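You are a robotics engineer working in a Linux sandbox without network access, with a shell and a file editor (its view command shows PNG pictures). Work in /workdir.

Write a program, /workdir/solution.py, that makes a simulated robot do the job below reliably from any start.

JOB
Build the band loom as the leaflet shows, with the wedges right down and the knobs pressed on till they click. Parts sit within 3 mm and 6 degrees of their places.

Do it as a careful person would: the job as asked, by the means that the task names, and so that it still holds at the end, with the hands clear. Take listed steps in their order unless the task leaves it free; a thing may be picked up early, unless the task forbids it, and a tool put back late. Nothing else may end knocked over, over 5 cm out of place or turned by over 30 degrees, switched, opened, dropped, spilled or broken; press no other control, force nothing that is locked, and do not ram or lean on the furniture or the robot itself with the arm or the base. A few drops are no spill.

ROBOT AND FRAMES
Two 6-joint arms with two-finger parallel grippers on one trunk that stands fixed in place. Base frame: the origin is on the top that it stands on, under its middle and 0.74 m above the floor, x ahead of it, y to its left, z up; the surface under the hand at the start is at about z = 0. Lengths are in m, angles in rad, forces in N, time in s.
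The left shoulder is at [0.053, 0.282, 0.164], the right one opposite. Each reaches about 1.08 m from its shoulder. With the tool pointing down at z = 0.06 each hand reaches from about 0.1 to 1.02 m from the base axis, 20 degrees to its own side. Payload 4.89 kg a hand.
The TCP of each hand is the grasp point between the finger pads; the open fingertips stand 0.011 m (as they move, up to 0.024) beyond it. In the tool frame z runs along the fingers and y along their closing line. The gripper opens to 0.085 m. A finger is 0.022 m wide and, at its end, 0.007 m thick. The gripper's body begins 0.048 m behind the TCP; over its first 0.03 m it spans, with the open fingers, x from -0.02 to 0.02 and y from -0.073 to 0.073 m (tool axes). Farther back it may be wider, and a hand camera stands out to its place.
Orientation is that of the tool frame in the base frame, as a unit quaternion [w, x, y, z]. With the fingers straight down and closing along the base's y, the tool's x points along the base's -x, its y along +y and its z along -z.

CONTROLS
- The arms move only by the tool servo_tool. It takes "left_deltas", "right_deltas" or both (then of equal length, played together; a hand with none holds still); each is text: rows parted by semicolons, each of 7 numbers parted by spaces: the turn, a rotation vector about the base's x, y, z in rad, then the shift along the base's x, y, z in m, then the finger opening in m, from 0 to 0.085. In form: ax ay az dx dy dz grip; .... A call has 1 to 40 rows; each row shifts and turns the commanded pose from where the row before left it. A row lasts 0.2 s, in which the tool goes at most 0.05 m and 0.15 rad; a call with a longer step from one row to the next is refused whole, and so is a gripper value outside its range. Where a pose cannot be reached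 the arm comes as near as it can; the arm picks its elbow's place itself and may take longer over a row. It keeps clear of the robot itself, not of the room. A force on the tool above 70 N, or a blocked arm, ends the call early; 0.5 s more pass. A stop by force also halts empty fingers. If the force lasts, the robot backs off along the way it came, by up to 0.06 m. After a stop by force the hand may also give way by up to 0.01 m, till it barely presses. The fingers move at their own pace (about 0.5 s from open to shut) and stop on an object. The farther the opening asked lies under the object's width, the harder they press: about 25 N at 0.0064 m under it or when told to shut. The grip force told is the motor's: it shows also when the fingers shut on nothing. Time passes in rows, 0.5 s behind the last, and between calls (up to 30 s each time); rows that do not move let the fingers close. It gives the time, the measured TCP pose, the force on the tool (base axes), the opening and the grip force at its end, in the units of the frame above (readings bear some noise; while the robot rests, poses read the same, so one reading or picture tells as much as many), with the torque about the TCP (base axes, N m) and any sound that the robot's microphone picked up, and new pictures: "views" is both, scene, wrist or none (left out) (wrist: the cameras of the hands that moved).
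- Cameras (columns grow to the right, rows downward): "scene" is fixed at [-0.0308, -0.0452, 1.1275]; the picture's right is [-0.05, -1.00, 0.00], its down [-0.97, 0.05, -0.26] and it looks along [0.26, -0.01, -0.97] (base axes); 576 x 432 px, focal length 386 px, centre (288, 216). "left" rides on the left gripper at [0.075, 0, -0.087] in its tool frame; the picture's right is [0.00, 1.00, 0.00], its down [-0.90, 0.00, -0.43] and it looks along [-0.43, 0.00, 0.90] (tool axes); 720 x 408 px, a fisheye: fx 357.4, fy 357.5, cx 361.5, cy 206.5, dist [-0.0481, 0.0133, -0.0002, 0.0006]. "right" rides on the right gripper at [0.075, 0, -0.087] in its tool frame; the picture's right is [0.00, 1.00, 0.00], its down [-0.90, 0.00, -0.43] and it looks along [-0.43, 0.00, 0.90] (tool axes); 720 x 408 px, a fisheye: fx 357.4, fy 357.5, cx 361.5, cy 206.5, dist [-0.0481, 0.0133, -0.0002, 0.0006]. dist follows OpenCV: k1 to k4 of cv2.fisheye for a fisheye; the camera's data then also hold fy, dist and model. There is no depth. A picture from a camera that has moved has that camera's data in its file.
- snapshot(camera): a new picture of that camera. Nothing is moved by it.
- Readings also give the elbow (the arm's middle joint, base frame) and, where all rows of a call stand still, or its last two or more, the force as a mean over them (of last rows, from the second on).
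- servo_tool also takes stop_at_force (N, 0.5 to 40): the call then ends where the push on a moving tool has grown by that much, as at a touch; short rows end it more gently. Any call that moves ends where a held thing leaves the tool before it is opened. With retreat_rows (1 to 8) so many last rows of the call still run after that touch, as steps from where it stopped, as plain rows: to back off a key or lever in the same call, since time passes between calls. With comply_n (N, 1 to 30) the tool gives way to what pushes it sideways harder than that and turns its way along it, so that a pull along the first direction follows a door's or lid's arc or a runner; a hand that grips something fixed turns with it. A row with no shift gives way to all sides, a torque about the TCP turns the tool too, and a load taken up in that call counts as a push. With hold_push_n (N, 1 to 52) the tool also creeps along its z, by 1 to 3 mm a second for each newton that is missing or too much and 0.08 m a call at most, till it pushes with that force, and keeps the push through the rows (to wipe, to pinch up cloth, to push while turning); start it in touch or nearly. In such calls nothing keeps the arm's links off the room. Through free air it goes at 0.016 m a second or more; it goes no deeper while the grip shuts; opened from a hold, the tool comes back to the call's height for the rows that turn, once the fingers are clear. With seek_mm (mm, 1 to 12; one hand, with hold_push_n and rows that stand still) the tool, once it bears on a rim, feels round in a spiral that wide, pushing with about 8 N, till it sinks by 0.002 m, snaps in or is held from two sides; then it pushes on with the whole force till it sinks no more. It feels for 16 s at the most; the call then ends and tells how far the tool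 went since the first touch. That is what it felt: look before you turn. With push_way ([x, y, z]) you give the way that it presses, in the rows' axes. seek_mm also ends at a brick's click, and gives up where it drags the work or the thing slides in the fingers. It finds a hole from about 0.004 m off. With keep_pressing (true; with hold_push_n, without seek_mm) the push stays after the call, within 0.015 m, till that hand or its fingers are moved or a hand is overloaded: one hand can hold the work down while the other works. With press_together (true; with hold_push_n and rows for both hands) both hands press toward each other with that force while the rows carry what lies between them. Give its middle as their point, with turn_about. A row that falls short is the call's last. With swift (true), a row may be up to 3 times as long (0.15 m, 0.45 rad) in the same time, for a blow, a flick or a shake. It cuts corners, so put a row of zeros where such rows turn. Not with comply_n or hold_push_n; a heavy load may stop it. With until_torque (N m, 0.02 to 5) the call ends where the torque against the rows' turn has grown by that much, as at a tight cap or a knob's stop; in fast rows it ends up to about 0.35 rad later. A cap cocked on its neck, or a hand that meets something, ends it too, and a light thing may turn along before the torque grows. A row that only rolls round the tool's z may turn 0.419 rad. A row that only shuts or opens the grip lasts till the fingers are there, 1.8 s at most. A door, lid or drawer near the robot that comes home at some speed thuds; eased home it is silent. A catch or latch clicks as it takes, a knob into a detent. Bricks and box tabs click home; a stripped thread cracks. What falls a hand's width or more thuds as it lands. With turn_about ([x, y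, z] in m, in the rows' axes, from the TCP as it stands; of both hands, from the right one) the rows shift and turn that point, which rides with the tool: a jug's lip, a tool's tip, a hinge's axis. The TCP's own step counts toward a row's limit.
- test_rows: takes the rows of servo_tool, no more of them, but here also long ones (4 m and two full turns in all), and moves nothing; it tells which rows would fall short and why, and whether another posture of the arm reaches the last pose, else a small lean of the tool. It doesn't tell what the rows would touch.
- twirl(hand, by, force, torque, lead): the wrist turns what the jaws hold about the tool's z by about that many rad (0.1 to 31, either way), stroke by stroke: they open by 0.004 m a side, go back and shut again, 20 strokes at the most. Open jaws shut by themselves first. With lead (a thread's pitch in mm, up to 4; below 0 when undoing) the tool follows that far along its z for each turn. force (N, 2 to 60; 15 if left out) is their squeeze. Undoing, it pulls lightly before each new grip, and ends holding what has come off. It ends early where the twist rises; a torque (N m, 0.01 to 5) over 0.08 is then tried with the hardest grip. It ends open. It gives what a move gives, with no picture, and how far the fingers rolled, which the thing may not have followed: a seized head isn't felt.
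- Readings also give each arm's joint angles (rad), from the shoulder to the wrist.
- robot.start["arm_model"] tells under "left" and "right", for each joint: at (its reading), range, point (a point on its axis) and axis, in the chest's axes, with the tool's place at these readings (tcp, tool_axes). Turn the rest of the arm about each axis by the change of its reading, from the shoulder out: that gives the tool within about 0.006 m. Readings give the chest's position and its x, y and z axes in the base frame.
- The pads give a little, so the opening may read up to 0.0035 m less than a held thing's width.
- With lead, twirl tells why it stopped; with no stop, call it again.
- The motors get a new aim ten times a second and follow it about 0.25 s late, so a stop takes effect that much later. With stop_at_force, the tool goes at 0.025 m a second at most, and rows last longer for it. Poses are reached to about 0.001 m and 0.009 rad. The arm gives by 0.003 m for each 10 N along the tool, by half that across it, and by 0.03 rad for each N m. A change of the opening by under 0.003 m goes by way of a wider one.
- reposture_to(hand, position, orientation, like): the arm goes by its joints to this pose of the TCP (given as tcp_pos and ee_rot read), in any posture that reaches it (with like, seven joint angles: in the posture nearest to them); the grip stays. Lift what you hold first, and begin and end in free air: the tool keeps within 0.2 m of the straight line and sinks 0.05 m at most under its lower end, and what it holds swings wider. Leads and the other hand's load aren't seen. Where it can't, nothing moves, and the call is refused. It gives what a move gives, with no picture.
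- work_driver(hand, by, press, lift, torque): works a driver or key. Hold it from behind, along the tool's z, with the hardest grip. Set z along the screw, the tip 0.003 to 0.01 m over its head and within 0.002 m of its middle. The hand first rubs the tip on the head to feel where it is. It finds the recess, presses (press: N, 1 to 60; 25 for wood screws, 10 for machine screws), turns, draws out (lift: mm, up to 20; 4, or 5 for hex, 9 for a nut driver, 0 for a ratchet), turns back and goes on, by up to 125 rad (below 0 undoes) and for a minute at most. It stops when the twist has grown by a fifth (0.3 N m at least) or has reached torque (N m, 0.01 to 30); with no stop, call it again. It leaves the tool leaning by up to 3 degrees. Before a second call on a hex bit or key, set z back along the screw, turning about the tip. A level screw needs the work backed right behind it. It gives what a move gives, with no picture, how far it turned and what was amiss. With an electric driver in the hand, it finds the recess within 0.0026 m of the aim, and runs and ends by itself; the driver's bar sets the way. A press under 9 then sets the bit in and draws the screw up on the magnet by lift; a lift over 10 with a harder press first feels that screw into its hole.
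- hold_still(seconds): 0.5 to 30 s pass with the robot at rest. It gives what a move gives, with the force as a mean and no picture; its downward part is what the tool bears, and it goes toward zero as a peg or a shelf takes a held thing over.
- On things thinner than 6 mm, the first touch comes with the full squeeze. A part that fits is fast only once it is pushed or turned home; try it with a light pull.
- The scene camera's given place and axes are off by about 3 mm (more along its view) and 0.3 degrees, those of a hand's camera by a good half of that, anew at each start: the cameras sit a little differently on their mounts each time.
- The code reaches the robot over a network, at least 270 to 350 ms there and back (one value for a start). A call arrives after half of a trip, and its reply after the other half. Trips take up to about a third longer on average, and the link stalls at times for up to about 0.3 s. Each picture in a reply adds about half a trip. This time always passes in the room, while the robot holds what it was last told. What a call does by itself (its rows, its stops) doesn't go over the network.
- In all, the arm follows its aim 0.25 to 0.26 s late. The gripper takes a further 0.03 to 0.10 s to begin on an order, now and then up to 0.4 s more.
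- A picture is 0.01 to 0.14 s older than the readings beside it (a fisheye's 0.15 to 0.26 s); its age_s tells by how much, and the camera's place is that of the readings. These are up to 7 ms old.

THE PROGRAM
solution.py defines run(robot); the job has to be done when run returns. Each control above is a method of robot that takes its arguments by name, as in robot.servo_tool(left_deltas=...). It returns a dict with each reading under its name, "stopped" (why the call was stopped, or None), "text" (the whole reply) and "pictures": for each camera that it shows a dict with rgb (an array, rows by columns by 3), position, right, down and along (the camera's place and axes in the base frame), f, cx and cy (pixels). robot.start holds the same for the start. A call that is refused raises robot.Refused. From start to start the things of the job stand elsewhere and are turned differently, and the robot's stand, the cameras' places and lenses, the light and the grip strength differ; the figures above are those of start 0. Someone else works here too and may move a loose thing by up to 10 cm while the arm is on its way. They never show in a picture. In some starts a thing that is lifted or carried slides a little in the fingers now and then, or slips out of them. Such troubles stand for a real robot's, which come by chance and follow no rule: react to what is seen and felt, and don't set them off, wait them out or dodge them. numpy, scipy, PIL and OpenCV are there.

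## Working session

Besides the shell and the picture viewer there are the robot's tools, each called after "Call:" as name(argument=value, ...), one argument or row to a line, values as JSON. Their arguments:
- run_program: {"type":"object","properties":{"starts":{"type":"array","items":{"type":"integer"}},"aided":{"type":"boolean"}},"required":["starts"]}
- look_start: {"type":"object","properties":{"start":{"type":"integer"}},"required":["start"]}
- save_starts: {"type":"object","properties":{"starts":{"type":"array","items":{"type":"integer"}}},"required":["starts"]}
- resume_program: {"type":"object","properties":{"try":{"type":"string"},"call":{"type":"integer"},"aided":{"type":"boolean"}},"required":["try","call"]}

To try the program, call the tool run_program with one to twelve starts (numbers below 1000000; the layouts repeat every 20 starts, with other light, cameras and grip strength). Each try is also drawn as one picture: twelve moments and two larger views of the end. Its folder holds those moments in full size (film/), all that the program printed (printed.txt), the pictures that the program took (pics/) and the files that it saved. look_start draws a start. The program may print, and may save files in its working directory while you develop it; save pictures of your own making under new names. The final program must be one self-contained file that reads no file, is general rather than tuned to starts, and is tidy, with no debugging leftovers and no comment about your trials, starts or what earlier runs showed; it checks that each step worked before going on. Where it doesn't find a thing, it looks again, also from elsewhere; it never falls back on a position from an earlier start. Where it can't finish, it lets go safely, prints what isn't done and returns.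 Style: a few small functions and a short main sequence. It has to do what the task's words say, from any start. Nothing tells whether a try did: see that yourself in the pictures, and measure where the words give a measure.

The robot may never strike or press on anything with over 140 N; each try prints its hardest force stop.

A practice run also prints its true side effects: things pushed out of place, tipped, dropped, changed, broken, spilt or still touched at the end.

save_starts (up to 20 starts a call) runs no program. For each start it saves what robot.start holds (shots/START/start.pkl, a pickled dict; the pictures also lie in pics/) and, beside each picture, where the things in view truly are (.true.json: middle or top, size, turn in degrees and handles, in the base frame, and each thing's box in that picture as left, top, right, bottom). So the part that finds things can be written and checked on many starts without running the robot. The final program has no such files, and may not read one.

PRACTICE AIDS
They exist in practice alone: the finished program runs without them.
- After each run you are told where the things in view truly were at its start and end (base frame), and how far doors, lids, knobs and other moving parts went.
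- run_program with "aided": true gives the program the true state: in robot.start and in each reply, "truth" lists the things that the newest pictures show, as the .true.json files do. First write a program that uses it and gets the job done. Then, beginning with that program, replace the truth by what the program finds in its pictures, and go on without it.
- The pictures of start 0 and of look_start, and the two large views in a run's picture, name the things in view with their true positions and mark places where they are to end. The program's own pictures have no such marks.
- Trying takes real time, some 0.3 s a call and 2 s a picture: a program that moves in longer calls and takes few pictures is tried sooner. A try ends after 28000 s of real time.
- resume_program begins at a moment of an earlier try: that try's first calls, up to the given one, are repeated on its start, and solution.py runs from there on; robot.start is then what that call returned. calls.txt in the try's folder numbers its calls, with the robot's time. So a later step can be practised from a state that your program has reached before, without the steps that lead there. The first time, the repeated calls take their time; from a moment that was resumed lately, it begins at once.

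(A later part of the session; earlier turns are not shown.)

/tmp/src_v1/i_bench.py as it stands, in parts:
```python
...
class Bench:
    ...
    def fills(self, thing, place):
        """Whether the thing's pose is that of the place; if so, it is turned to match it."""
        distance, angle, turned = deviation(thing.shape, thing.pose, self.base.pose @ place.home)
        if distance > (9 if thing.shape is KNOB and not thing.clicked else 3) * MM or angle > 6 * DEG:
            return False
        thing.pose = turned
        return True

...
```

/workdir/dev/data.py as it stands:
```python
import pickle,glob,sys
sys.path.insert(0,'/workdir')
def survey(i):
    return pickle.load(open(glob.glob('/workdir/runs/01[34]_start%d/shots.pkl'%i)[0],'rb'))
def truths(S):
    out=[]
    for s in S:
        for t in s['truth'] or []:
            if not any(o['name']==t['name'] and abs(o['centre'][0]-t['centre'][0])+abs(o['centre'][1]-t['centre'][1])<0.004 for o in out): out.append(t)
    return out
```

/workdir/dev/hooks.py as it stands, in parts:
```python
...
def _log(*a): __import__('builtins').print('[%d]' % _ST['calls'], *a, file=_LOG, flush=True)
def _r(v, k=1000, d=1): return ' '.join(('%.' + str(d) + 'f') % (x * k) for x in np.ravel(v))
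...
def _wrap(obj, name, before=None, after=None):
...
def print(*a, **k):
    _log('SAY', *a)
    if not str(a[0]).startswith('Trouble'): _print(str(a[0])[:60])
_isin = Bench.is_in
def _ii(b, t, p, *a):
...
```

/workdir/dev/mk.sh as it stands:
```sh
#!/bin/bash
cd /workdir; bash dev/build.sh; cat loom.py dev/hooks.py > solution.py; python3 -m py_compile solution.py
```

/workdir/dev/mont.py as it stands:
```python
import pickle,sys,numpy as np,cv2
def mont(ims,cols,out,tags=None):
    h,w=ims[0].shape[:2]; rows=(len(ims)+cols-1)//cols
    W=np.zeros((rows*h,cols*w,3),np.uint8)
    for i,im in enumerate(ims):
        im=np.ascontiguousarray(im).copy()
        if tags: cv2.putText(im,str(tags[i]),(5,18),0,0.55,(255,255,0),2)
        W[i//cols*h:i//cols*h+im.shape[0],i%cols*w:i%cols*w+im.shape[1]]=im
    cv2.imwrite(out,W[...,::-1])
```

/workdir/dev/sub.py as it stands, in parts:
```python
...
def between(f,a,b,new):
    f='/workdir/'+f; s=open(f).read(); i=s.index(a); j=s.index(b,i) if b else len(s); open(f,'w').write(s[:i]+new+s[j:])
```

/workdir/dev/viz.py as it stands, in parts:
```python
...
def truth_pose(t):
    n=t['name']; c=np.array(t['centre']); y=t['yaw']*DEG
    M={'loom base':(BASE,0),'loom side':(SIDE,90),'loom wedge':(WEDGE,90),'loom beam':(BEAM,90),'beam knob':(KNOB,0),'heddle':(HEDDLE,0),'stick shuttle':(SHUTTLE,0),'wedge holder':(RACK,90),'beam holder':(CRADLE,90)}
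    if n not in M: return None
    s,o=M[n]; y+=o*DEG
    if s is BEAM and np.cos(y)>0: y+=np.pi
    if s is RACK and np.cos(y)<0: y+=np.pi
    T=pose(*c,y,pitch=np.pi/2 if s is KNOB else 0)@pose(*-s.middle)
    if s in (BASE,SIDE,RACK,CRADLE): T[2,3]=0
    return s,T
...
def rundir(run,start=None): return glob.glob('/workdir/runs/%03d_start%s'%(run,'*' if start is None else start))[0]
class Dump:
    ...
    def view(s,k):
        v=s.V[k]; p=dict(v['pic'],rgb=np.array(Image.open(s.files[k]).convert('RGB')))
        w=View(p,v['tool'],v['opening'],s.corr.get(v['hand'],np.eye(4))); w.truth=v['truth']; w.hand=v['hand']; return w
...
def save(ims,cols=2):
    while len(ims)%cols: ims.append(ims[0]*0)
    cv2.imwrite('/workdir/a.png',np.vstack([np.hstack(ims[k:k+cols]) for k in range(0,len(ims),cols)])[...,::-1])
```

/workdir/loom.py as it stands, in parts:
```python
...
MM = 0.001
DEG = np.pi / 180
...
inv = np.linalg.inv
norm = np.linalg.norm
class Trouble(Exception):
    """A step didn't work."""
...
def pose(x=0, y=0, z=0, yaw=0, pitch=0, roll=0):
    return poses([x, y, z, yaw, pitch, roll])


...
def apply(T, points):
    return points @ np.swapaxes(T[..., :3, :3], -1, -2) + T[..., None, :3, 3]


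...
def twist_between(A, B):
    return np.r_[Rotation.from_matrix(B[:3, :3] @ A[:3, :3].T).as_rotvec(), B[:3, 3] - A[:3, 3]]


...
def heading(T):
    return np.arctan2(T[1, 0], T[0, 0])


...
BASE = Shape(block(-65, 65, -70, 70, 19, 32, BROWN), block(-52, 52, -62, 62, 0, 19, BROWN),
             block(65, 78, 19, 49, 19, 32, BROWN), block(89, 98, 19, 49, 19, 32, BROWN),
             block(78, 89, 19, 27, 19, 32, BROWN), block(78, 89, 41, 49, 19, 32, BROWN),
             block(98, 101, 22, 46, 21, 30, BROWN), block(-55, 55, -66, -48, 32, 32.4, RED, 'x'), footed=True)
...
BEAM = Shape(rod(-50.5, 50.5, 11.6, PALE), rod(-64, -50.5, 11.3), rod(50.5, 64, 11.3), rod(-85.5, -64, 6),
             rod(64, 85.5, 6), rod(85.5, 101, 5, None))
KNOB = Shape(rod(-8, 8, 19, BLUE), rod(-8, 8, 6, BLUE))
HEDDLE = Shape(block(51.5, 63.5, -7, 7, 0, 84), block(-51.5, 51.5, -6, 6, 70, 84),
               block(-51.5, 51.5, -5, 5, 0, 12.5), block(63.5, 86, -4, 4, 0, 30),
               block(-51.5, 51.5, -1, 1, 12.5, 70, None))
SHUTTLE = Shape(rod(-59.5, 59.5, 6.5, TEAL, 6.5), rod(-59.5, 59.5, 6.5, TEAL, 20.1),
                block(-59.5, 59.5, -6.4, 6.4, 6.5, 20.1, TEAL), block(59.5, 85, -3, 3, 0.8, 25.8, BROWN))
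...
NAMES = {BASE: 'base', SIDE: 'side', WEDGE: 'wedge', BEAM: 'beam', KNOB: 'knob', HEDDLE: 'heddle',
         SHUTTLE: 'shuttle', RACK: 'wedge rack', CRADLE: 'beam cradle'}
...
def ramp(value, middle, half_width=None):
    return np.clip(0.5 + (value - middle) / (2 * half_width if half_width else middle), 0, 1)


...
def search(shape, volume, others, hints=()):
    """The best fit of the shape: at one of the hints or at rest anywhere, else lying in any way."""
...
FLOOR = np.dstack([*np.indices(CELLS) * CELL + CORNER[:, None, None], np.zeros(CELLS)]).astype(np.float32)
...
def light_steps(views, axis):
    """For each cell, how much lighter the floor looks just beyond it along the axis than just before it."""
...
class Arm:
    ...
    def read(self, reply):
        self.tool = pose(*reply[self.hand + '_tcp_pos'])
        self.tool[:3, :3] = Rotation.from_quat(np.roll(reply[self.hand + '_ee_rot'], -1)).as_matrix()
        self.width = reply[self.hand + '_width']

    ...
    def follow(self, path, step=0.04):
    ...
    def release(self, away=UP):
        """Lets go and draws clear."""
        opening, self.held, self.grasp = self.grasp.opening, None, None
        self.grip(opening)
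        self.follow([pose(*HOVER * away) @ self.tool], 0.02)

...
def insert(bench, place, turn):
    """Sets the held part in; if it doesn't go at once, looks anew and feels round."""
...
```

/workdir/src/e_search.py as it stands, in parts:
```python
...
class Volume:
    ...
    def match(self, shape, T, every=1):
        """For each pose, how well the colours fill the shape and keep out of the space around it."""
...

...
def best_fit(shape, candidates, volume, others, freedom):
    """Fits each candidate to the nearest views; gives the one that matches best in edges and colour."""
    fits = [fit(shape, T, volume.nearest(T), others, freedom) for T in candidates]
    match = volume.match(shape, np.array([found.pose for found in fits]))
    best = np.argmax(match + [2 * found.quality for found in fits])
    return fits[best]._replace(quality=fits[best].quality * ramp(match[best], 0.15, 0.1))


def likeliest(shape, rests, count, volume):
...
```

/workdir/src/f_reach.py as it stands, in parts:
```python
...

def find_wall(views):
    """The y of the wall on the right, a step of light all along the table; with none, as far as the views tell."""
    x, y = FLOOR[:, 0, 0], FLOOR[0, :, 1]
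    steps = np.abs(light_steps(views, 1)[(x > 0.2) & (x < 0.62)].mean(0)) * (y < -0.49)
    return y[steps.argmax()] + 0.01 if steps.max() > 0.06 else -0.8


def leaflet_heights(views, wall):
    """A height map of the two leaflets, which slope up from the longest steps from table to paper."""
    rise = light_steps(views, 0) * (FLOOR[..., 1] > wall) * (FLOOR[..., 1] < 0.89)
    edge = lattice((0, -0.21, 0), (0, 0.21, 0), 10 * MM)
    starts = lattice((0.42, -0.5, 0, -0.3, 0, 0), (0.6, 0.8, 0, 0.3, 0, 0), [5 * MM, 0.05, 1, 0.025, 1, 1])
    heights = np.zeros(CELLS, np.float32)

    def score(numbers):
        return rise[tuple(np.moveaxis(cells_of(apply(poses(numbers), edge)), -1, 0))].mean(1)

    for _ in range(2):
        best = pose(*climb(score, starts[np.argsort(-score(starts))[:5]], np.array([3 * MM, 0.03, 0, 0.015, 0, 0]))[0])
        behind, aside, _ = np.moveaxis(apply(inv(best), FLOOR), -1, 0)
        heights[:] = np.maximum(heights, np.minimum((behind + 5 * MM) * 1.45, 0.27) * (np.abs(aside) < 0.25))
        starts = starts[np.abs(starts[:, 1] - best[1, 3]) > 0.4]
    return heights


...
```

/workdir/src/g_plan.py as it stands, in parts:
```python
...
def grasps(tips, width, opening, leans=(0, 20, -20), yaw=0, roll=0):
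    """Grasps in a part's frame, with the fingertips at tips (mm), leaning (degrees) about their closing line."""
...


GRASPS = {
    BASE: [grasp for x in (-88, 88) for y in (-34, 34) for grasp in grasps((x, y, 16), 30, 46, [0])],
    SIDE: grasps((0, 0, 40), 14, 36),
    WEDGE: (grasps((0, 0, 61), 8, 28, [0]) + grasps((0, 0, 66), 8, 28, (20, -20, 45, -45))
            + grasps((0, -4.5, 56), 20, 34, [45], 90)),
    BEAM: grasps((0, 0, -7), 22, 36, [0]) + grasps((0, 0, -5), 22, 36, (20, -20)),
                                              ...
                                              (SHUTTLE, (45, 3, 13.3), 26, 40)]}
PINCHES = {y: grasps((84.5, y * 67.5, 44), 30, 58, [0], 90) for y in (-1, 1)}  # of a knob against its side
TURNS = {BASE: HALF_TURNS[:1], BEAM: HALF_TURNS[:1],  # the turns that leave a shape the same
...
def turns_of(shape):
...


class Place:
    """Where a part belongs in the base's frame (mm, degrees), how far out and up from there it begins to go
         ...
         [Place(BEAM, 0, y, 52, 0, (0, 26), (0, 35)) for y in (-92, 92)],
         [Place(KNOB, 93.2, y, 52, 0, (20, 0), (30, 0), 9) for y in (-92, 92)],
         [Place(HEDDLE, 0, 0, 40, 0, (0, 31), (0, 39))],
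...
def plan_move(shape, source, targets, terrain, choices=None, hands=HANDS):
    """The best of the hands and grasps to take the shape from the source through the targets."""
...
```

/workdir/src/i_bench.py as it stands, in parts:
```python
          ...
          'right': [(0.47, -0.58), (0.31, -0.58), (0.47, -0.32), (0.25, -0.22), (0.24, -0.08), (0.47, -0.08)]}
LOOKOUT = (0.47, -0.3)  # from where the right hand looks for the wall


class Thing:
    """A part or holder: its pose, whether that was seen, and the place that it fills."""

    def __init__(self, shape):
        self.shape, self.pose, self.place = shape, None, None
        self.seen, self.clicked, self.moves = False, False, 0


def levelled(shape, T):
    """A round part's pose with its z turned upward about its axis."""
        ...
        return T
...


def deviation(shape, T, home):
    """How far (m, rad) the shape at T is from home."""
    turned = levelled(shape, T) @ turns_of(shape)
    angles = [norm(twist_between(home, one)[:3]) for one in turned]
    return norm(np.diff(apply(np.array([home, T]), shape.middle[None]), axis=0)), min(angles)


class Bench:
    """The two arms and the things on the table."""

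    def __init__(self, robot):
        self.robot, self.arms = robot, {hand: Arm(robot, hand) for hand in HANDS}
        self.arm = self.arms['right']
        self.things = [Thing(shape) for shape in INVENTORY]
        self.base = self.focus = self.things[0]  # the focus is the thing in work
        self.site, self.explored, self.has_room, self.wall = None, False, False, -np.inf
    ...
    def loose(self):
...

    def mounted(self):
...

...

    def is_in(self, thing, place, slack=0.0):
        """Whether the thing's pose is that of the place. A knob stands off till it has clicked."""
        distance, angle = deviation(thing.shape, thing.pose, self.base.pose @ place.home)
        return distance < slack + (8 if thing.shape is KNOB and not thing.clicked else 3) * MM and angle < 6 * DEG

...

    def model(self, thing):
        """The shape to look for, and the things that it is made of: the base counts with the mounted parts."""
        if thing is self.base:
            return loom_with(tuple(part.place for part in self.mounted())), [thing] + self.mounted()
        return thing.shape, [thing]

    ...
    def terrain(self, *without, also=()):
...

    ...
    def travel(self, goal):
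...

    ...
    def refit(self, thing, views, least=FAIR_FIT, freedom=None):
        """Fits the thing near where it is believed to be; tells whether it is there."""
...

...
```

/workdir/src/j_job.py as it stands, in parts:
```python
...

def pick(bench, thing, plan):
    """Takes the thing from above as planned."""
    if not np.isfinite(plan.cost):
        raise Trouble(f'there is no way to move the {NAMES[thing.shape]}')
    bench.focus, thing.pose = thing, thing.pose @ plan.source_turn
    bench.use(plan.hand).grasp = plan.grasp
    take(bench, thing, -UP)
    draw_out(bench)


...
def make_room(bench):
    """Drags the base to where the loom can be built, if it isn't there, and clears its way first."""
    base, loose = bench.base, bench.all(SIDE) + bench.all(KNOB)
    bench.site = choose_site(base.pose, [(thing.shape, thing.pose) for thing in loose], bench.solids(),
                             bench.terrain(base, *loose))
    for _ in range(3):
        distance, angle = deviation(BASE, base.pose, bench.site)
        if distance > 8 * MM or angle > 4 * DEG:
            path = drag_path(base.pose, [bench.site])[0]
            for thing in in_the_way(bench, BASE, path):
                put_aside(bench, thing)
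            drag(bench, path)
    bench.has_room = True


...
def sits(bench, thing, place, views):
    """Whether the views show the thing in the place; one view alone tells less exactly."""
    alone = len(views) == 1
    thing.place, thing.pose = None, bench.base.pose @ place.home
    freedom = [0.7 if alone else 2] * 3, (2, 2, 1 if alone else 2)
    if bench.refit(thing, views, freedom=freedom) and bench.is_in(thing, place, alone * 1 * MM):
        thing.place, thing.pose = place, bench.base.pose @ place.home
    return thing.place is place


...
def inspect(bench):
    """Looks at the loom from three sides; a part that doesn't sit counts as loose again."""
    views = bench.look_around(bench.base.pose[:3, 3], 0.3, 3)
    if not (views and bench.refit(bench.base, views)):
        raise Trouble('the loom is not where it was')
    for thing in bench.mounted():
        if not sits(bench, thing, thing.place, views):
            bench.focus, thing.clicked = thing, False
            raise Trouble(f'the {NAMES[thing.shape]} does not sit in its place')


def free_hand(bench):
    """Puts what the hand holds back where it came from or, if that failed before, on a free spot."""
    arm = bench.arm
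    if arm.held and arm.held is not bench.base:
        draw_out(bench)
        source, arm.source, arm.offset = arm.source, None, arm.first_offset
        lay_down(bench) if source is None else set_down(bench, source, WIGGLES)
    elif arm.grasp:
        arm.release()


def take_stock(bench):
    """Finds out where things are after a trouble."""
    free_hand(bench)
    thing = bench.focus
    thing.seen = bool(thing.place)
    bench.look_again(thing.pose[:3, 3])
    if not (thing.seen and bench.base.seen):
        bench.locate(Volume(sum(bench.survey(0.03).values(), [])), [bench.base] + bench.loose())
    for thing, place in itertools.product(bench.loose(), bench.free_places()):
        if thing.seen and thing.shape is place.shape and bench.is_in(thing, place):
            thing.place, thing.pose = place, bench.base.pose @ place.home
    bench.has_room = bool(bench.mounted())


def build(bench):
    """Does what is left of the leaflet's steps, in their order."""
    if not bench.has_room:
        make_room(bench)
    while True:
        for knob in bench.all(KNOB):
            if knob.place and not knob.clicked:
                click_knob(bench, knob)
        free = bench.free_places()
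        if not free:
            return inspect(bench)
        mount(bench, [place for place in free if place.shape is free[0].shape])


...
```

```bash
cd /workdir; export OMP_NUM_THREADS=1; cat > /tmp/w.py <<'E'
import sys; sys.path.insert(0,'/workdir/dev')
from viz import *
ims=[]
for s in (97,87,85,86):
    D=Dump(rundir(26,s)); v=D.view(0); ims.append(v.picture['rgb'])
    x, y = FLOOR[:, 0, 0], FLOOR[0, :, 1]
    steps = light_steps([v], 1)[(x > 0.2) & (x < 0.62)].mean(0) * (y < -0.49)
    k=np.argsort(-abs(steps))[:8]; print(s,v.camera[:3,3].round(2),y[k].round(3),steps[k].round(3))
save(ims)
E
rm -f a.png; python3 /tmp/w.py
```

```text
97 [ 0.47 -0.3   0.49] [-0.542 -0.546 -0.544 -0.54  -0.538 -0.548 -0.536 -0.534] [-0.054 -0.053 -0.053 -0.053 -0.053 -0.053 -0.052 -0.05 ]
87 [ 0.47 -0.3   0.49] [-0.596 -0.594 -0.592 -0.588 -0.59  -0.586 -0.584 -0.582] [-0.059 -0.059 -0.058 -0.057 -0.057 -0.057 -0.055 -0.052]
85 [ 0.47 -0.3   0.49] [-0.648 -0.646 -0.644 -0.642 -0.64  -0.65  -0.638 -0.636] [-0.072 -0.072 -0.071 -0.07  -0.07  -0.07  -0.07  -0.067]
86 [ 0.47 -0.3   0.49] [-0.692 -0.69  -0.694 -0.688 -0.696 -0.686 -0.698 -0.684] [-0.078 -0.078 -0.078 -0.078 -0.078 -0.076 -0.075 -0.061]
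```

View /workdir/a.png

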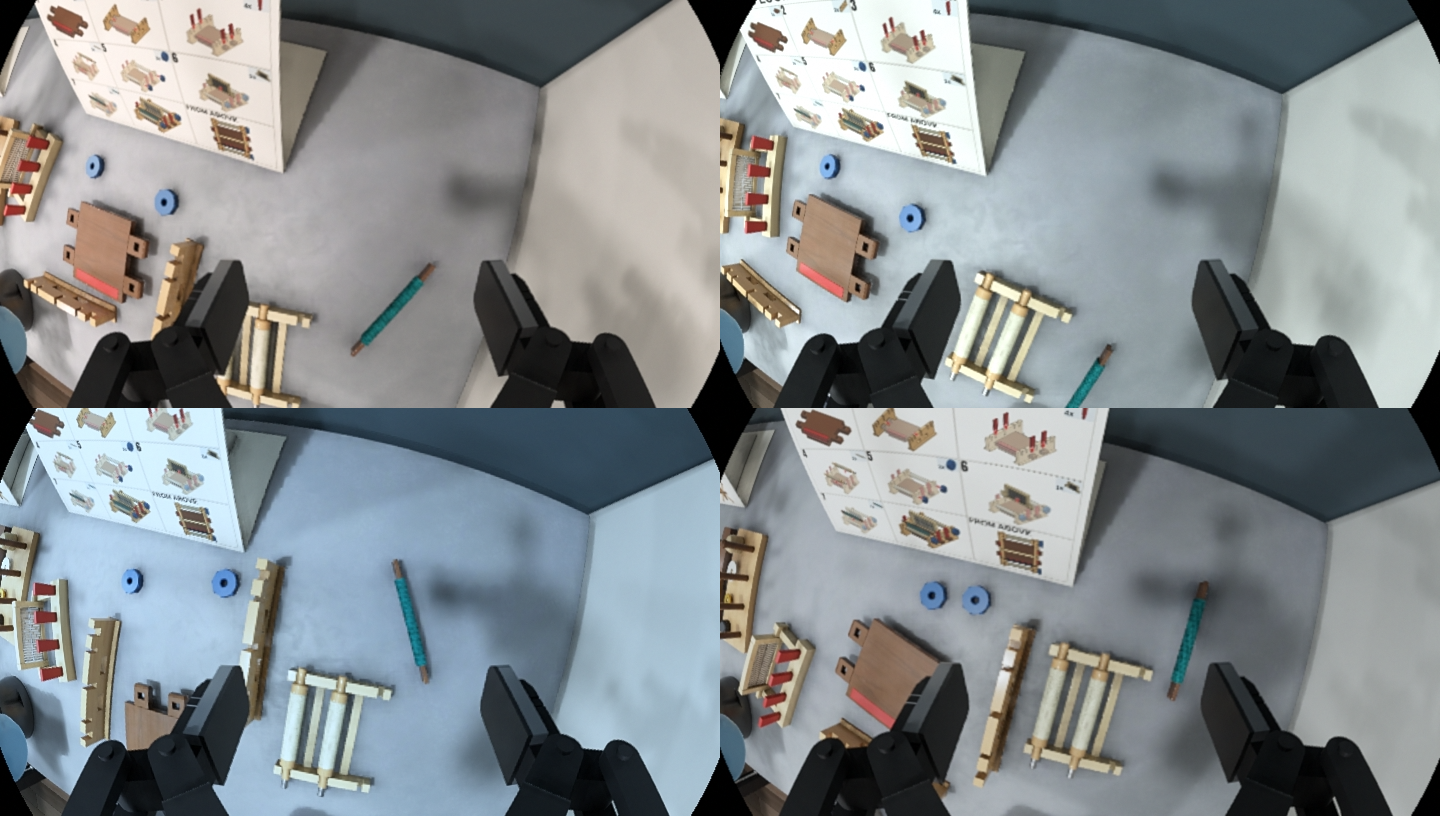

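```bash
cd /workdir; export OMP_NUM_THREADS=1; cat > /tmp/w.py <<'E'
import sys; sys.path.insert(0,'/workdir/dev')
from viz import *
import re
x, y = FLOOR[:, 0, 0], FLOOR[0, :, 1]
for d in sorted(glob.glob('/workdir/runs/02[2-9]_*')):
    if not os.path.exists(d+'/dump.pkl'): continue
    D=Dump(d); v=D.view(0)
    if abs(v.camera[1,3]+0.3)>0.01: continue
    tt=[t for w in D.V for t in w['truth'] or [] if t['name']=='yarn peg']
    W=(tt[0]['centre'][1] if tt else {97:.53,87:.48}[int(d[-2:])])-1.06
    S=light_steps([v], 1)[(x > 0.2) & (x < 0.68)]; out=''
    n=(S!=0).sum(0)
    for name,s in (('mean',S.sum(0)/np.maximum(n,80)),('med',np.nan_to_num(np.nanmedian(np.where(S!=0,S,np.nan),0))*(n>60))):
        s=s*(y<-0.49); near=abs(y-W+0.01)<0.02
        k=np.argmax(abs(s)*~near); out+=' | %s true %.3f (%+.0f) false %.3f at %+.0f'%(name,s[near][abs(s[near]).argmax()],(y[near][abs(s[near]).argmax()]-W)*1000,s[k],(y[k]-W)*1000)
    print(d[-11:],'%.2f'%W,out)
E
python3 /tmp/w.py 2>/dev/null
```

```text
023_start60 -0.68  | mean true -0.150 (-16) false 0.063 at +12 | med true -0.150 (-16) false 0.063 at +12
023_start61 -0.58  | mean true -0.150 (-10) false 0.049 at +12 | med true -0.150 (-20) false 0.054 at +12
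023_start62 -0.63  | mean true -0.150 (-18) false 0.032 at +12 | med true -0.150 (-20) false 0.033 at +138
023_start63 -0.58  | mean true -0.150 (-14) false 0.064 at +12 | med true -0.150 (-20) false 0.065 at +12
023_start64 -0.58  | mean true -0.150 (-14) false 0.065 at +12 | med true -0.150 (-18) false 0.069 at +12
023_start68 -0.88  | mean true -0.145 (-8) false 0.070 at +222 | med true -0.150 (-8) false -0.060 at +188
023_start74 -0.98  | mean true -0.146 (-4) false 0.058 at +16 | med true -0.150 (-4) false 0.057 at +16
023_start77 -0.53  | mean true -0.150 (-20) false 0.092 at +12 | med true -0.150 (-22) false 0.087 at +12
025_start80 -0.68  | mean true -0.150 (-8) false 0.055 at +12 | med true -0.150 (-18) false 0.056 at +12
025_start82 -0.63  | mean true -0.150 (-16) false 0.038 at +12 | med true -0.150 (-18) false 0.040 at +12
025_start85 -0.63  | mean true -0.150 (-20) false 0.046 at +12 | med true -0.150 (-20) false 0.049 at +12
025_start94 -0.98  | mean true -0.138 (-8) false 0.055 at +12 | med true -0.139 (-8) false 0.055 at +12
026_start85 -0.63  | mean true -0.150 (-12) false 0.061 at +12 | med true -0.150 (-20) false 0.067 at +138
026_start86 -0.68  | mean true -0.150 (-16) false 0.044 at +12 | med true -0.150 (-18) false 0.049 at +12
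026_start87 -0.58  | mean true -0.150 (-6) false 0.097 at +12 | med true -0.150 (-16) false 0.093 at +12
026_start88 -0.88  | mean true -0.127 (-6) false 0.079 at +222 | med true -0.126 (-6) false -0.150 at +194
026_start94 -0.98  | mean true -0.145 (-8) false 0.055 at +12 | med true -0.150 (-8) false 0.054 at +12
026_start97 -0.53  | mean true -0.150 (-6) false 0.125 at +12 | med true -0.150 (-18) false 0.132 at +12
```

```bash
cd /workdir; sed -n '/^\[19[0-9]\] PICK knob/,/^\[243\]/p' runs/026_start88/log.txt | cut -c1-150 | tail -60; echo; sed -n '/INSPECT/,$p' runs/026_start86/log.txt | cut -c1-150 | head -70
```

```text
[264] INSPECT
[270]     fit#85 inspec loom v70,71,72 q0.51 n2126 d -0.1 0.3 0.0 / 0.0 0.0 -0.1 err 1 -2 0
[270]     fit#86 sits knob v70,71,72 q0.57 n136 d -2.9 -0.1 -0.2 / -0.0 -0.9 0.9 err -0 -1 -0
[270]   is_in knob True 2.9 1.3
[270]     fit#87 sits knob v70,71,72 q0.68 n224 d 1.5 0.2 -0.1 / 0.0 -0.7 -0.3 err 0 -2 -0
[270]   is_in knob True 1.6 0.8
[270]     fit#88 sits shuttle v70,71,72 q0.55 n309 d 2.5 0.2 0.1 / 1.3 0.1 -0.1 err 0 -1 -0
[270]   is_in shuttle True 2.5 1.4
[270]     fit#89 sits wedge v70,71,72 q0.63 n95 d 0.1 -0.1 0.1 / 0.1 -0.3 0.1 err 1 -2 0
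[270]   is_in wedge True 0.2 0.3
[270]     fit#90 sits wedge v70,71,72 q0.71 n78 d 0.3 -0.4 -0.2 / 0.2 0.1 0.1 err -0 -2 -0
[270]   is_in wedge True 0.5 0.3
[270]     fit#91 sits wedge v70,71,72 q0.60 n85 d -0.4 0.6 0.1 / -0.2 -0.5 -0.5 err 1 -1 0
[270]   is_in wedge True 0.7 0.8
[270]     fit#92 sits wedge v70,71,72 q0.68 n82 d -0.2 0.7 0.2 / -0.4 -0.1 -0.2 err 1 -1 0
[270]   is_in wedge True 0.7 0.5
[270]     fit#93 sits side v70,71,72 q0.63 n577 d 0.3 0.4 -0.2 / -0.5 0.1 -0.7 err 0 -2 -0
[270]   is_in side True 0.5 0.9
[270]     fit#94 sits side v70,71,72 q0.70 n614 d 0.1 -0.3 0.1 / 0.1 -0.0 0.3 err 0 -1 0
[270]   is_in side True 0.3 0.4
[270]     fit#95 sits heddle v70,71,72 q0.56 n713 d -0.4 0.7 0.5 / 0.2 0.1 0.0 err 0 -2 1
[270]   is_in heddle True 0.9 0.3
[270]     fit#96 sits beam v70,71,72 q0.49 n291 d -3.4 -2.0 -1.8 / -0.0 0.8 -0.5 err -2 -1 -2
[270]   is_in beam False 4.3 1.0
[270] SAY Trouble: the beam does not sit in its place.
[277]     fit#97 locate loom v75,74,73 q0.49 n1966 d -0.0 -0.0 0.0 / 0.0 0.0 0.1 err 1 -2 0
[277]   search beam q0.73 n35 at 437 -92 11 err 45 -17 -41
[277] ASIDE beam
[277] SAY Trouble: there is no way to move the beam.
[284]     fit#98 locate loom v77,76,78 q0.52 n1638 d -0.6 -0.4 0.0 / 0.0 0.0 -0.2 err 0 -1 0
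[284]   search beam q0.48 n190 at 215 -24 52 err 0 -0 -0
[284]   is_in beam False 3.4 0.5
[284] ASIDE beam
[284] SAY Trouble: there is no way to move the beam.
[285] SAY Not done: beam not in place.
[285] END t=857 cpu=179
```

```bash
cd /workdir; export OMP_NUM_THREADS=1; cat > /tmp/b.py <<'E'
import sys; sys.path.insert(0,'/workdir/dev')
from viz import *
import re
for d in sorted(glob.glob('/workdir/runs/02[1-9]_*')):
    if not os.path.exists(d+'/dump.pkl'): continue
    log=open(d+'/log.txt').read()
    if 'CLICK' not in log: continue
    D=Dump(d); print(d[-11:])
    L=log.split('\n')
    for i,l in enumerate(L):
        if 'CLICK' in l:
            c=int(l[1:l.index(']')]); txt=' ; '.join(re.sub(r'\[\d+\] +','',x)[:44] for x in L[i+1:i+5] if 'grip 0' in x or 'snap' in x)
            y=[x for x in L[:i] if 'insert' in x][-1].split()[-2]
            seq=[]
            for f in D.F:
                if f['shape']=='loom' and c-12<D.V[f['views'][0]]['call']<c+40:
                    v=D.V[f['views'][0]]; T=f['result'][0]; tt=v['truth'] or []
                    b=[t for t in tt if t['name']=='loom base']
                    if not b: continue
                    T=pose(*b[0]['centre'][:2],0,heading(T)); o=''
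                    for n in ('loom beam','beam knob'):
                        P=[apply(inv(T),np.array([t['centre']]))[0]*1000 for t in tt if t['name']==n]
                        P=[p for p in P if abs(p[1]-int(y))<5 and p[2]>45 and abs(p[0])<130]
                        o+='%.1f/'%P[0][0] if P else '-/'
                    seq.append(('*' if v['call']>c else '')+o[:-1])
            print('  ',y,txt,' '.join(seq[:6]))
E
python3 /tmp/b.py; sed -n '/^\[22[0-9]\] PICK/,/^\[243\]/p' runs/026_start88/log.txt | cut -c1-150 | tail -40
```

```text
021_start40
   92 ! None ['heard: snap'] ; grip 0 -> 30.3 
   -92 ! None ['heard: snap'] ; grip 0 -> 30.3 
021_start54
   -92 ! None ['heard: snap'] ; grip 0 -> 30.0 
   92 ! None ['heard: snap'] ; grip 0 -> 30.1 
023_start60
   92 ! None ['heard: snap'] ; grip 0 -> 30.1 11.3/124.8 7.3/100.9 5.3/92.6 *4.8/90.0 *4.2/89.3 *4.1/89.2
   -92 ! None ['heard: snap'] ; grip 0 -> 29.9 9.9/123.7 9.0/105.6 6.9/93.1 *5.8/91.0 *5.4/90.6 *5.6/90.7
023_start61
   92 ! None ['heard: snap'] ; grip 0 -> 30.1 7.7/125.0 6.4/105.7 7.0/94.2 *4.9/90.1 *4.6/89.8 *4.5/89.8
   -92 ! None ['heard: snap'] ; grip 0 -> 30.0 8.4/121.5 7.4/105.6 6.0/92.0 *5.6/89.7 *6.0/90.1 *6.0/90.2
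023_start62
   92 ! None ['heard: snap'] ; grip 0 -> 29.9 6.9/126.2 6.6/104.0 5.3/91.5 *5.9/91.3 *4.9/90.3 *5.1/90.5
   -92 ! None ['heard: snap'] ; grip 0 -> 29.7 11.1/120.4 10.9/104.3 6.8/93.2 *5.4/89.6 *5.9/90.2 *6.0/90.2
023_start63
   -92 ! None ['heard: snap'] ; grip 0 -> 29.2 6.0/124.5 6.1/106.3 4.4/94.4 *5.3/90.1 *9.4/94.2 *9.7/94.4
   92 ! None ['heard: snap'] ; grip 0 -> 29.9 7.8/- 6.5/105.2 11.2/97.9 *5.1/89.8 *6.3/91.0 *6.3/91.1
023_start64
   92 ! None ['heard: snap'] ; grip 0 -> 30.2 9.2/122.2 8.9/104.8 6.0/91.7 *5.4/90.1 *5.4/90.1 *5.5/90.3
   -92 ! None ['heard: snap'] ; grip 0 -> 29.8 9.9/120.1 9.7/102.5 8.0/93.7 *4.0/88.7 *5.5/90.2 *5.6/90.3
023_start74
   -92 ! None ['heard: snap'] ; grip 0 -> 30.2 11.3/122.7 10.4/104.3 6.2/92.1 *5.6/90.4 *5.5/90.2 *5.4/90.3
   92 ! None ['heard: snap'] ; grip 0 -> 30.0 8.8/120.7 5.7/102.6 5.2/91.9 *6.0/90.9 *7.1/92.0 *6.9/91.5
025_start80
   92 ! None ['heard: snap'] ; grip 0 -> 29.9 10.2/123.8 8.9/103.5 6.7/92.3 *5.6/90.1 *5.3/89.9 *5.3/89.9
   -92 ! None ['heard: snap'] ; grip 0 -> 29.6 8.7/124.3 8.7/104.3 6.6/92.1 *5.9/90.4 *6.2/90.7 *6.3/90.8
025_start82
   92 ! None ['heard: snap'] ; grip 0 -> 29.4 9.1/124.2 7.1/103.6 5.0/91.3 *5.5/89.9 *5.5/89.8 *5.4/89.8
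   -92 ! None ['heard: snap'] ; grip 0 -> 30.2 10.8/123.6 7.7/103.3 6.7/93.2 *5.0/89.5 *5.3/89.9 *5.4/89.9
026_start85
   -92 ! None ['heard: snap'] ; grip 0 -> 30.0 7.5/124.3 6.3/104.1 4.9/90.6 *4.9/89.6 *5.1/89.8 *5.0/89.7
   92 ! None ['heard: snap'] ; grip 0 -> 30.0 9.9/124.8 9.0/104.9 6.7/93.4 *5.4/90.1 *5.2/89.9 *5.2/89.9
026_start86
   92 ! None ['heard: snap'] ; grip 0 -> 30.1 11.7/124.5 10.7/105.6 6.4/92.8 *4.5/88.9 *4.2/88.6 *4.3/88.7
   -92 ! None ['heard: snap'] ; grip 0 -> 29.5 10.1/123.4 10.3/105.1 6.4/92.9 *4.6/90.2 *5.0/90.6 *5.4/91.0
026_start88
   92 ! None ['heard: snap'] ; grip 0 -> 29.9 6.7/121.2 6.7/103.3 5.4/92.2 *5.5/90.0 *4.9/89.4 *5.4/89.9
   -92 ! None ['heard: snap'] ; grip 0 -> 30.0 9.9/123.5 9.4/101.9 6.7/92.1 *5.2/90.1 *5.4/90.3 *5.3/90.3
   -62  -/- -/- *-/- *-/-
   -62  -/- -/- *-/-
   -62  -/- -/-
026_start94
   -92 ! None ['heard: snap'] ; grip 0 -> 30.0 8.7/122.3 7.5/104.1 6.1/92.2 *5.3/90.5 *5.1/90.3 *5.1/90.3
   92 ! None ['heard: snap'] ; grip 0 -> 30.0 10.4/123.1 10.4/104.1 7.3/93.4 *5.6/89.8 *5.8/90.0 *5.2/90.4
```

```bash
cd /workdir; export OMP_NUM_THREADS=1; cat > /tmp/b2.py <<'E'
import sys; sys.path.insert(0,'/workdir/dev')
from viz import *
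import re
for d in sorted(glob.glob('/workdir/runs/02[5-9]_*')):
    if not os.path.exists(d+'/dump.pkl'): continue
    log=open(d+'/log.txt').read()
    if 'CLICK' not in log: continue
    D=Dump(d); print(d[-11:]); ev=[]
    c0=int(re.search(r'\[(\d+)\] CLICK',log).group(1))
    for m in re.finditer(r'\[(\d+)\] +(PICK \w+|CLICK|wiggle|INSPECT)',log):
        if int(m.group(1))>=c0: ev.append((int(m.group(1))+.5,m.group(2).replace('PICK ','').replace('wiggle','w')))
    for f in D.F:
        v=D.V[f['views'][0]]
        if f['shape']=='loom' and v['call']>c0:
            T=f['result'][0]; tt=v['truth'] or []
            b=[t for t in tt if t['name']=='loom base']
            if not b: continue
            T=pose(*b[0]['centre'][:2],0,heading(T))
            P=[apply(inv(T),np.array([t['centre']]))[0]*1000 for t in tt if t['name']=='loom beam']
            S=[apply(inv(T),np.array([t['centre']]))[0]*1000 for t in tt if t['name']=='stick shuttle']
            ev.append((v['call'],'/'.join('%.0f'%p[0] for p in sorted(P,key=lambda p:p[1]))+''.join('s%.0f'%p[0] for p in S if abs(p[2]-61)<3)))
    print('   ',' '.join(e[1] for e in sorted(ev)))
E
python3 /tmp/b2.py; grep -n -A40 "INSPECT" runs/026_start88/log.txt | cut -c1-150 | head -12;  grep -B22 -A8 "^\[236\] SAY" runs/026_start88/log.txt | cut -c1-150
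```

```text
025_start80
    CLICK 8/6 knob knob 9/5 9/5 7/5 CLICK 6/12 heddle 6/12 6/12 shuttle 6/12 w w w 6/10 w w 8/10s2 INSPECT 9/10s2
025_start82
    CLICK 11/6 knob 11/5 8/5 7/5 CLICK 5/11 heddle 5/11 5/11 shuttle 5/11 w 7/11s3 INSPECT 8/9s4 8/9s4 shuttle 6/10 7/10s-1 INSPECT 7/10s-1
026_start85
    CLICK 5/10 knob 5/10 5/9 6/7 CLICK 10/5 heddle 10/5 10/5 shuttle 8/7 w 9/6s-1 INSPECT 9/6s-1
026_start86
    CLICK 10/5 knob knob 10/4 10/4 6/5 CLICK 5/11 heddle 5/10 5/10 shuttle 5/11 5/10s3 INSPECT 5/10s3 5/10s3 5/10s3
026_start88
    CLICK 9/5 knob 10/5 9/5 7/6 CLICK 5/10 heddle 5/10 5/10 shuttle 6/9 7/9s-2 INSPECT 6/10s-2 6/10s-2 CLICK 6/10s-2 CLICK 5/10s-2 CLICK
026_start94
    CLICK 5/10 knob knob 5/10 5/10 6/7 CLICK 9/6 heddle 9/6 9/5 shuttle 8/6 w 7/5s-2 INSPECT 8/5s-1 8/5s-1 beam 8/10s-1 8/8s-2 INSPECT 8/7s-2
230:[230] INSPECT
231-[236]     fit#78 inspec loom v63,64,65 q0.43 n1959 d 0.6 -0.1 0.0 / 0.0 0.0 0.5 err -1 2 0
232-[236]     fit#79 sits knob v63,64,65 q0.56 n165 d -3.2 -0.4 0.6 / -0.1 -0.7 -0.7 err -2 1 1
233-[236]   is_in knob False 3.3 0.9
234-[236] SAY Trouble: the knob does not sit in its place.
235-[243]     fit#80 locate loom v66,67,68 q0.46 n1846 d 0.4 0.1 0.0 / 0.0 0.0 0.1 err -0 1 0
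236-[243]   search knob q0.47 n224 at 266 -330 53 err -1 1 1
237-[243]   is_in knob True 3.4 0.7
238-[243] CLICK
239-[243] SAY Trouble: there is no way to pinch the knob.
240-[250]     fit#81 locate loom v69,70,71 q0.45 n1726 d -0.3 0.1 0.0 / 0.0 0.0 -0.0 err -0 2 0
241-[250] CLICK
[217]     fit#70 mount loom v59 q0.48 n727 d 0.1 -0.2 0.0 / 0.0 0.0 0.0 err -1 1 0
[217]     fit#71 sits heddle v59 q0.59 n108 d -1.3 0.2 0.0 / -0.1 0.0 0.0 err -0 1 0
[217]   is_in heddle True 1.3 0.1
[217] PICK shuttle right at 453 -660 0 lean 0 cost 6.3 t=568 cpu=111
[219]     fit#72 take shuttle v60 q0.57 n143 d 1.0 0.4 0.0 / 0.0 0.0 -0.0 err 0 1 -1
[221]     push 40 left 0.5 f 0.3 0.4 0.3
[222]     grip 0 -> 11.1
[224]   insert 0 -62 48
[225]     fit#73 loom_f loom v61 q0.43 n415 d -0.9 0.3 -0.0 / 0.0 0.0 -0.5 err -1 2 0
[225]     fit#74 notch side v61 q0.55 n186 d -0.6 -0.0 0.0 / 0.0 0.0 -0.2 err -0 2 -0
[225]     fit#75 notch side v61 q0.39 n64 d 0.3 0.0 0.0 / 0.0 0.0 0.0 err -1 3 -0
[226]     bring -0.6 2.8 2.7 0.3 0.5 -0.4
[227]       ! stopped in row 14 (right hand): the force on the tool change []
[227]     push 27 left 2.5 f 0.6 0.7 0.5
[228]     grip 22 -> 21.8
[230]     fit#76 mount loom v62 q0.47 n584 d -0.0 -0.1 0.0 / 0.0 0.0 0.0 err -1 2 0
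[230]     fit#77 sits shuttle v62 q0.51 n135 d -0.4 0.1 -0.1 / 0.1 0.1 0.2 err 0 1 -0
[230]   is_in shuttle True 0.4 0.2
[230] INSPECT
[236]     fit#78 inspec loom v63,64,65 q0.43 n1959 d 0.6 -0.1 0.0 / 0.0 0.0 0.5 err -1 2 0
[236]     fit#79 sits knob v63,64,65 q0.56 n165 d -3.2 -0.4 0.6 / -0.1 -0.7 -0.7 err -2 1 1
[236]   is_in knob False 3.3 0.9
[236] SAY Trouble: the knob does not sit in its place.
[243]     fit#80 locate loom v66,67,68 q0.46 n1846 d 0.4 0.1 0.0 / 0.0 0.0 0.1 err -0 1 0
[243]   search knob q0.47 n224 at 266 -330 53 err -1 1 1
[243]   is_in knob True 3.4 0.7
[243] CLICK
[243] SAY Trouble: there is no way to pinch the knob.
[250]     fit#81 locate loom v69,70,71 q0.45 n1726 d -0.3 0.1 0.0 / 0.0 0.0 -0.0 err -0 2 0
[250] CLICK
[250] SAY Trouble: there is no way to pinch the knob.
```

```bash
cd /workdir; export OMP_NUM_THREADS=1; python3 - <<'E'
import sys,re,glob; sys.path.insert(0,'/workdir')
from loom import *
N={n:len(s.edges) for s,n in NAMES.items()}; print(N)
from collections import defaultdict
A=defaultdict(list)
for f in glob.glob('runs/02[1-9]*/log.txt'):
    for m in re.finditer(r'search (\w+) q([\d.]+) n(\d+) at [-\d ]+?(?: err (-?\d+) (-?\d+) (-?\d+))?$',open(f).read(),re.M):
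        if m.group(1) in N and m.group(4) and float(m.group(2))>0.38:
            A[m.group(1),max(abs(int(m.group(k))) for k in (4,5,6))<7].append(round(int(m.group(3))/N[m.group(1)],2))
for k in sorted(A): print(k,len(A[k]),sorted(A[k])[:8])
E
```

```text
{'base': 1114, 'side': 768, 'wedge': 116, 'beam': 416, 'knob': 174, 'heddle': 744, 'shuttle': 348, 'wedge rack': 274, 'beam cradle': 372}
('base', True) 26 [0.96, 0.97, 1.09, 1.13, 1.16, 1.26, 1.28, 1.3]
('beam', False) 3 [0.08, 0.13, 0.78]
('beam', True) 45 [0.46, 0.58, 0.95, 1.02, 1.11, 1.13, 1.18, 1.21]
('heddle', False) 5 [0.39, 0.57, 1.06, 1.12, 1.36]
('heddle', True) 5 [0.52, 0.76, 1.02, 1.31, 1.44]
('knob', True) 45 [1.27, 1.27, 1.29, 1.3, 1.32, 1.36, 1.48, 1.68]
('shuttle', True) 64 [0.43, 0.64, 0.66, 0.89, 0.91, 0.92, 0.95, 0.97]
('side', True) 46 [1.28, 1.34, 1.34, 1.41, 1.42, 1.49, 1.56, 1.59]
('wedge', False) 1 [0.97]
('wedge', True) 17 [0.6, 0.76, 0.77, 0.78, 0.91, 0.93, 1.06, 1.19]
```

```bash
cd /workdir; export OMP_NUM_THREADS=1; python3 - <<'E'
import sys; sys.path.insert(0,'/workdir/dev'); from sub import *
sub('src/e_search.py',"""    match = volume.match(shape, np.array([found.pose for found in fits]))
    best = np.argmax(match + [2 * found.quality for found in fits])
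    return fits[best]._replace(quality=fits[best].quality * ramp(match[best], 0.15, 0.1))
""","""    match = volume.match(shape, np.array([found.pose for found in fits]))
    quality = np.array([found.quality * ramp(found.count / len(shape.edges), 0.25, 0.1) for found in fits])
    best = np.argmax(match + 2 * quality)
    return fits[best]._replace(quality=quality[best] * ramp(match[best], 0.15, 0.1))
""")
between('src/f_reach.py','def find_wall(','def leaflet_heights','''def find_wall(views):
    """The y of the wall on the right: the step from the table to its light paint, all along what is in view."""
    x, y = FLOOR[:, 0, 0], FLOOR[0, :, 1]
    steps = -light_steps(views, 1)[(x > 0.2) & (x < 0.68)] * (y < -0.49)
    steps = steps.sum(0) / np.maximum(np.count_nonzero(steps, 0), 80)
    return y[steps >= 0.9 * steps.max()].max() + 5 * MM


''')
sub('src/g_plan.py',"Place(KNOB, 93.2,","Place(KNOB, 92.7,")
sub('src/g_plan.py',"""PINCHES =""","""HANDLES = {KNOB: grasps((12, 0, -3), 39, 49, [0]) + grasps((6, 0, -7), 39, 49, (-25, -45)),  # to slide a part by
           HEDDLE: GRASPS[HEDDLE], SHUTTLE: GRASPS[SHUTTLE]}
PINCHES =""")
sub('src/i_bench.py',"""LOOKOUT = (0.47, -0.3)  # from where the right hand looks for the wall
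""","""LOOKOUT = (0.47, -0.3)  # from where the right hand looks for the wall
PLAY = {BEAM: (7, 4, 4), KNOB: (9, 3, 3), HEDDLE: (5, 3, 3), SHUTTLE: (8, 3, 3)}  # mm about a seat; others have 3
""")
sub('src/i_bench.py',"""its pose, whether that was seen, and the place that it fills.""","""its pose, whether that was seen, the place that it fills and its shift from the middle of that.""")
sub('src/i_bench.py',"""        self.shape, self.pose, self.place = shape, None, None
""","""        self.shape, self.pose, self.place, self.shift = shape, None, None, 0.0
""")
between('src/i_bench.py','def deviation(','class Bench','''def deviation(shape, T, home):
    """How far the shape at T is from home: the shift in home's axes, and the angle."""
    angles = [norm(twist_between(home, one)[:3]) for one in levelled(shape, T) @ turns_of(shape)]
    return apply(inv(home) @ T, shape.middle[None])[0] - shape.middle, min(angles)


''')
between('src/i_bench.py','    def is_in(','    def model(','''    def seat(self, thing, place, slack=0.0):
        """Notes the thing as being in the place if its pose says so; tells whether it does."""
        home = self.base.pose @ place.home
        shift, angle = deviation(thing.shape, thing.pose, home)
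        if norm(shift / np.add(PLAY.get(thing.shape, 3), slack)) < 1 * MM and angle < 6 * DEG:
            thing.place, thing.pose, thing.shift = place, home, shift[0]
        return thing.place is place

    def move(self, thing, T):
        """Notes a thing's new pose; the mounted parts go along with the base."""
        thing.pose = T
        for part in self.mounted() if thing is self.base else ():
            part.pose = T @ part.place.home

''')
J='src/j_job.py'
sub(J,"""        distance, angle = deviation(BASE, base.pose, bench.site)
        if distance > 8 * MM or angle > 4 * DEG:""","""        shift, angle = deviation(BASE, base.pose, bench.site)
        if norm(shift) > 8 * MM or angle > 4 * DEG:""")
sub(J,"""    if bench.refit(thing, views, freedom=freedom) and bench.is_in(thing, place, alone * 1 * MM):
        thing.place, thing.pose = place, bench.base.pose @ place.home
    return thing.place is place
""","""    return bench.refit(thing, views, freedom=freedom) and bench.seat(thing, place, alone * 1)
""")
sub(J,"""    pick(bench, thing, plan)
    bench.travel(bench.base.pose @ place.hover""","""    pick(bench, thing, plan)
    thing.clicked = False
    bench.travel(bench.base.pose @ place.hover""")
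sub(J,"""            bench.focus, thing.clicked = thing, False
            raise Trouble(f'the {NAMES[thing.shape]} does not sit in its place')
""","""            bench.focus = thing
            raise Trouble(f'the {NAMES[thing.shape]} does not sit in its place')


def centre(bench, thing):
    \"\"\"Slides a mounted part along the loom to the middle of its play; a knob takes its beam along.\"\"\"
    pick(bench, thing, plan_move(thing.shape, thing.pose, [thing.pose], bench.terrain(thing), HANDLES[thing.shape]))
    bench.arm.follow([pose(*-thing.shift * bench.base.pose[:3, 0]) @ bench.arm.tool])
    bench.arm.release()


def true_up(bench):
    \"\"\"Inspects the loom and centres the parts that have play, till all sit right.\"\"\"
    for limit in (1.4 * MM, 2 * MM, 2.5 * MM):
        inspect(bench)
        askew = [thing for thing in bench.mounted() if thing.shape in HANDLES and abs(thing.shift) > limit]
        if not askew:
            return
        for thing in askew:
            centre(bench, thing)
    raise Trouble('a part does not stay in the middle of its place')
""")
sub(J,"    if arm.held and arm.held is not bench.base:","    if arm.held in bench.loose():")
sub(J,"""        if thing.seen and thing.shape is place.shape and bench.is_in(thing, place):
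            thing.place, thing.pose = place, bench.base.pose @ place.home
""","""        if thing.seen and thing.shape is place.shape:
            bench.seat(thing, place)
""")
sub(J,"            return inspect(bench)","            return true_up(bench)")
between('dev/hooks.py','_isin = Bench.is_in','_bi = ','''_isin = Bench.seat
def _ii(b, t, p, *a):
    d = deviation(t.shape, t.pose, b.base.pose @ p.home); r = _isin(b, t, p, *a)
    if norm(d[0]) < 0.03: _log('  seat %s %s %s / %.1f' % (NAMES[t.shape], r, _r(d[0]), d[1] / DEG))
    return r
Bench.seat = _ii
_wrap(_G, 'centre', before=lambda b, t: 'CENTRE %s %.1f' % (NAMES[t.shape], t.shift * 1000))
''')
E
grep -n "is_in\|deviation(" src/*.py dev/*.py; bash dev/mk.sh; cat > /tmp/w2.py <<'E'
import sys; sys.path.insert(0,'/workdir/dev')
from viz import *
for d in sorted(glob.glob('/workdir/runs/02[3-9]_*')):
    if not os.path.exists(d+'/dump.pkl'): continue
    D=Dump(d); D.corr={}; v=D.view(0)
    tt=[t for w in D.V for t in w['truth'] or [] if t['name']=='yarn peg']
    W=(tt[0]['centre'][1] if tt else {97:.53,87:.48}[int(d[-2:])])-1.06
    V=[D.view(k) for k,w in enumerate(D.V[:12]) if w['hand']=='right' and w['pic']['position'][2]>0.48]
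    print(d[-2:],'%.0f %.0f'%((find_wall([v])-W)*1000,(find_wall(V)-W)*1000),end=' | ')
E
python3 /tmp/w2.py
```

```text
src/i_bench.py:25:def deviation(shape, T, home):
src/i_bench.py:57:        shift, angle = deviation(thing.shape, thing.pose, home)
src/j_job.py:135:        shift, angle = deviation(BASE, base.pose, bench.site)
dev/hooks.py:69:    d = deviation(t.shape, t.pose, b.base.pose @ p.home); r = _isin(b, t, p, *a)
60 -5 -5 | 61 3 1 | 62 1 -1 | 63 -1 -3 | 64 -1 -1 | 68 1 -1 | 74 9 7 | 77 -1 -1 | /workdir/loom.py:686: RuntimeWarning: invalid value encountered in divide
  return total / np.maximum(count, min(len(views), 2))
Traceback (most recent call last):
  File "/tmp/w2.py", line 9, in <module>
    print(d[-2:],'%.0f %.0f'%((find_wall([v])-W)*1000,(find_wall(V)-W)*1000),end=' | ')
                                                       ~~~~~~~~~^^^
  File "/workdir/loom.py", line 694, in find_wall
    return y[steps >= 0.9 * steps.max()].max() + 5 * MM
           ~~~~~~~~~~~~~~~~~~~~~~~~~~~~~~~~~^^
ValueError: zero-size array to reduction operation maximum which has no identity
```

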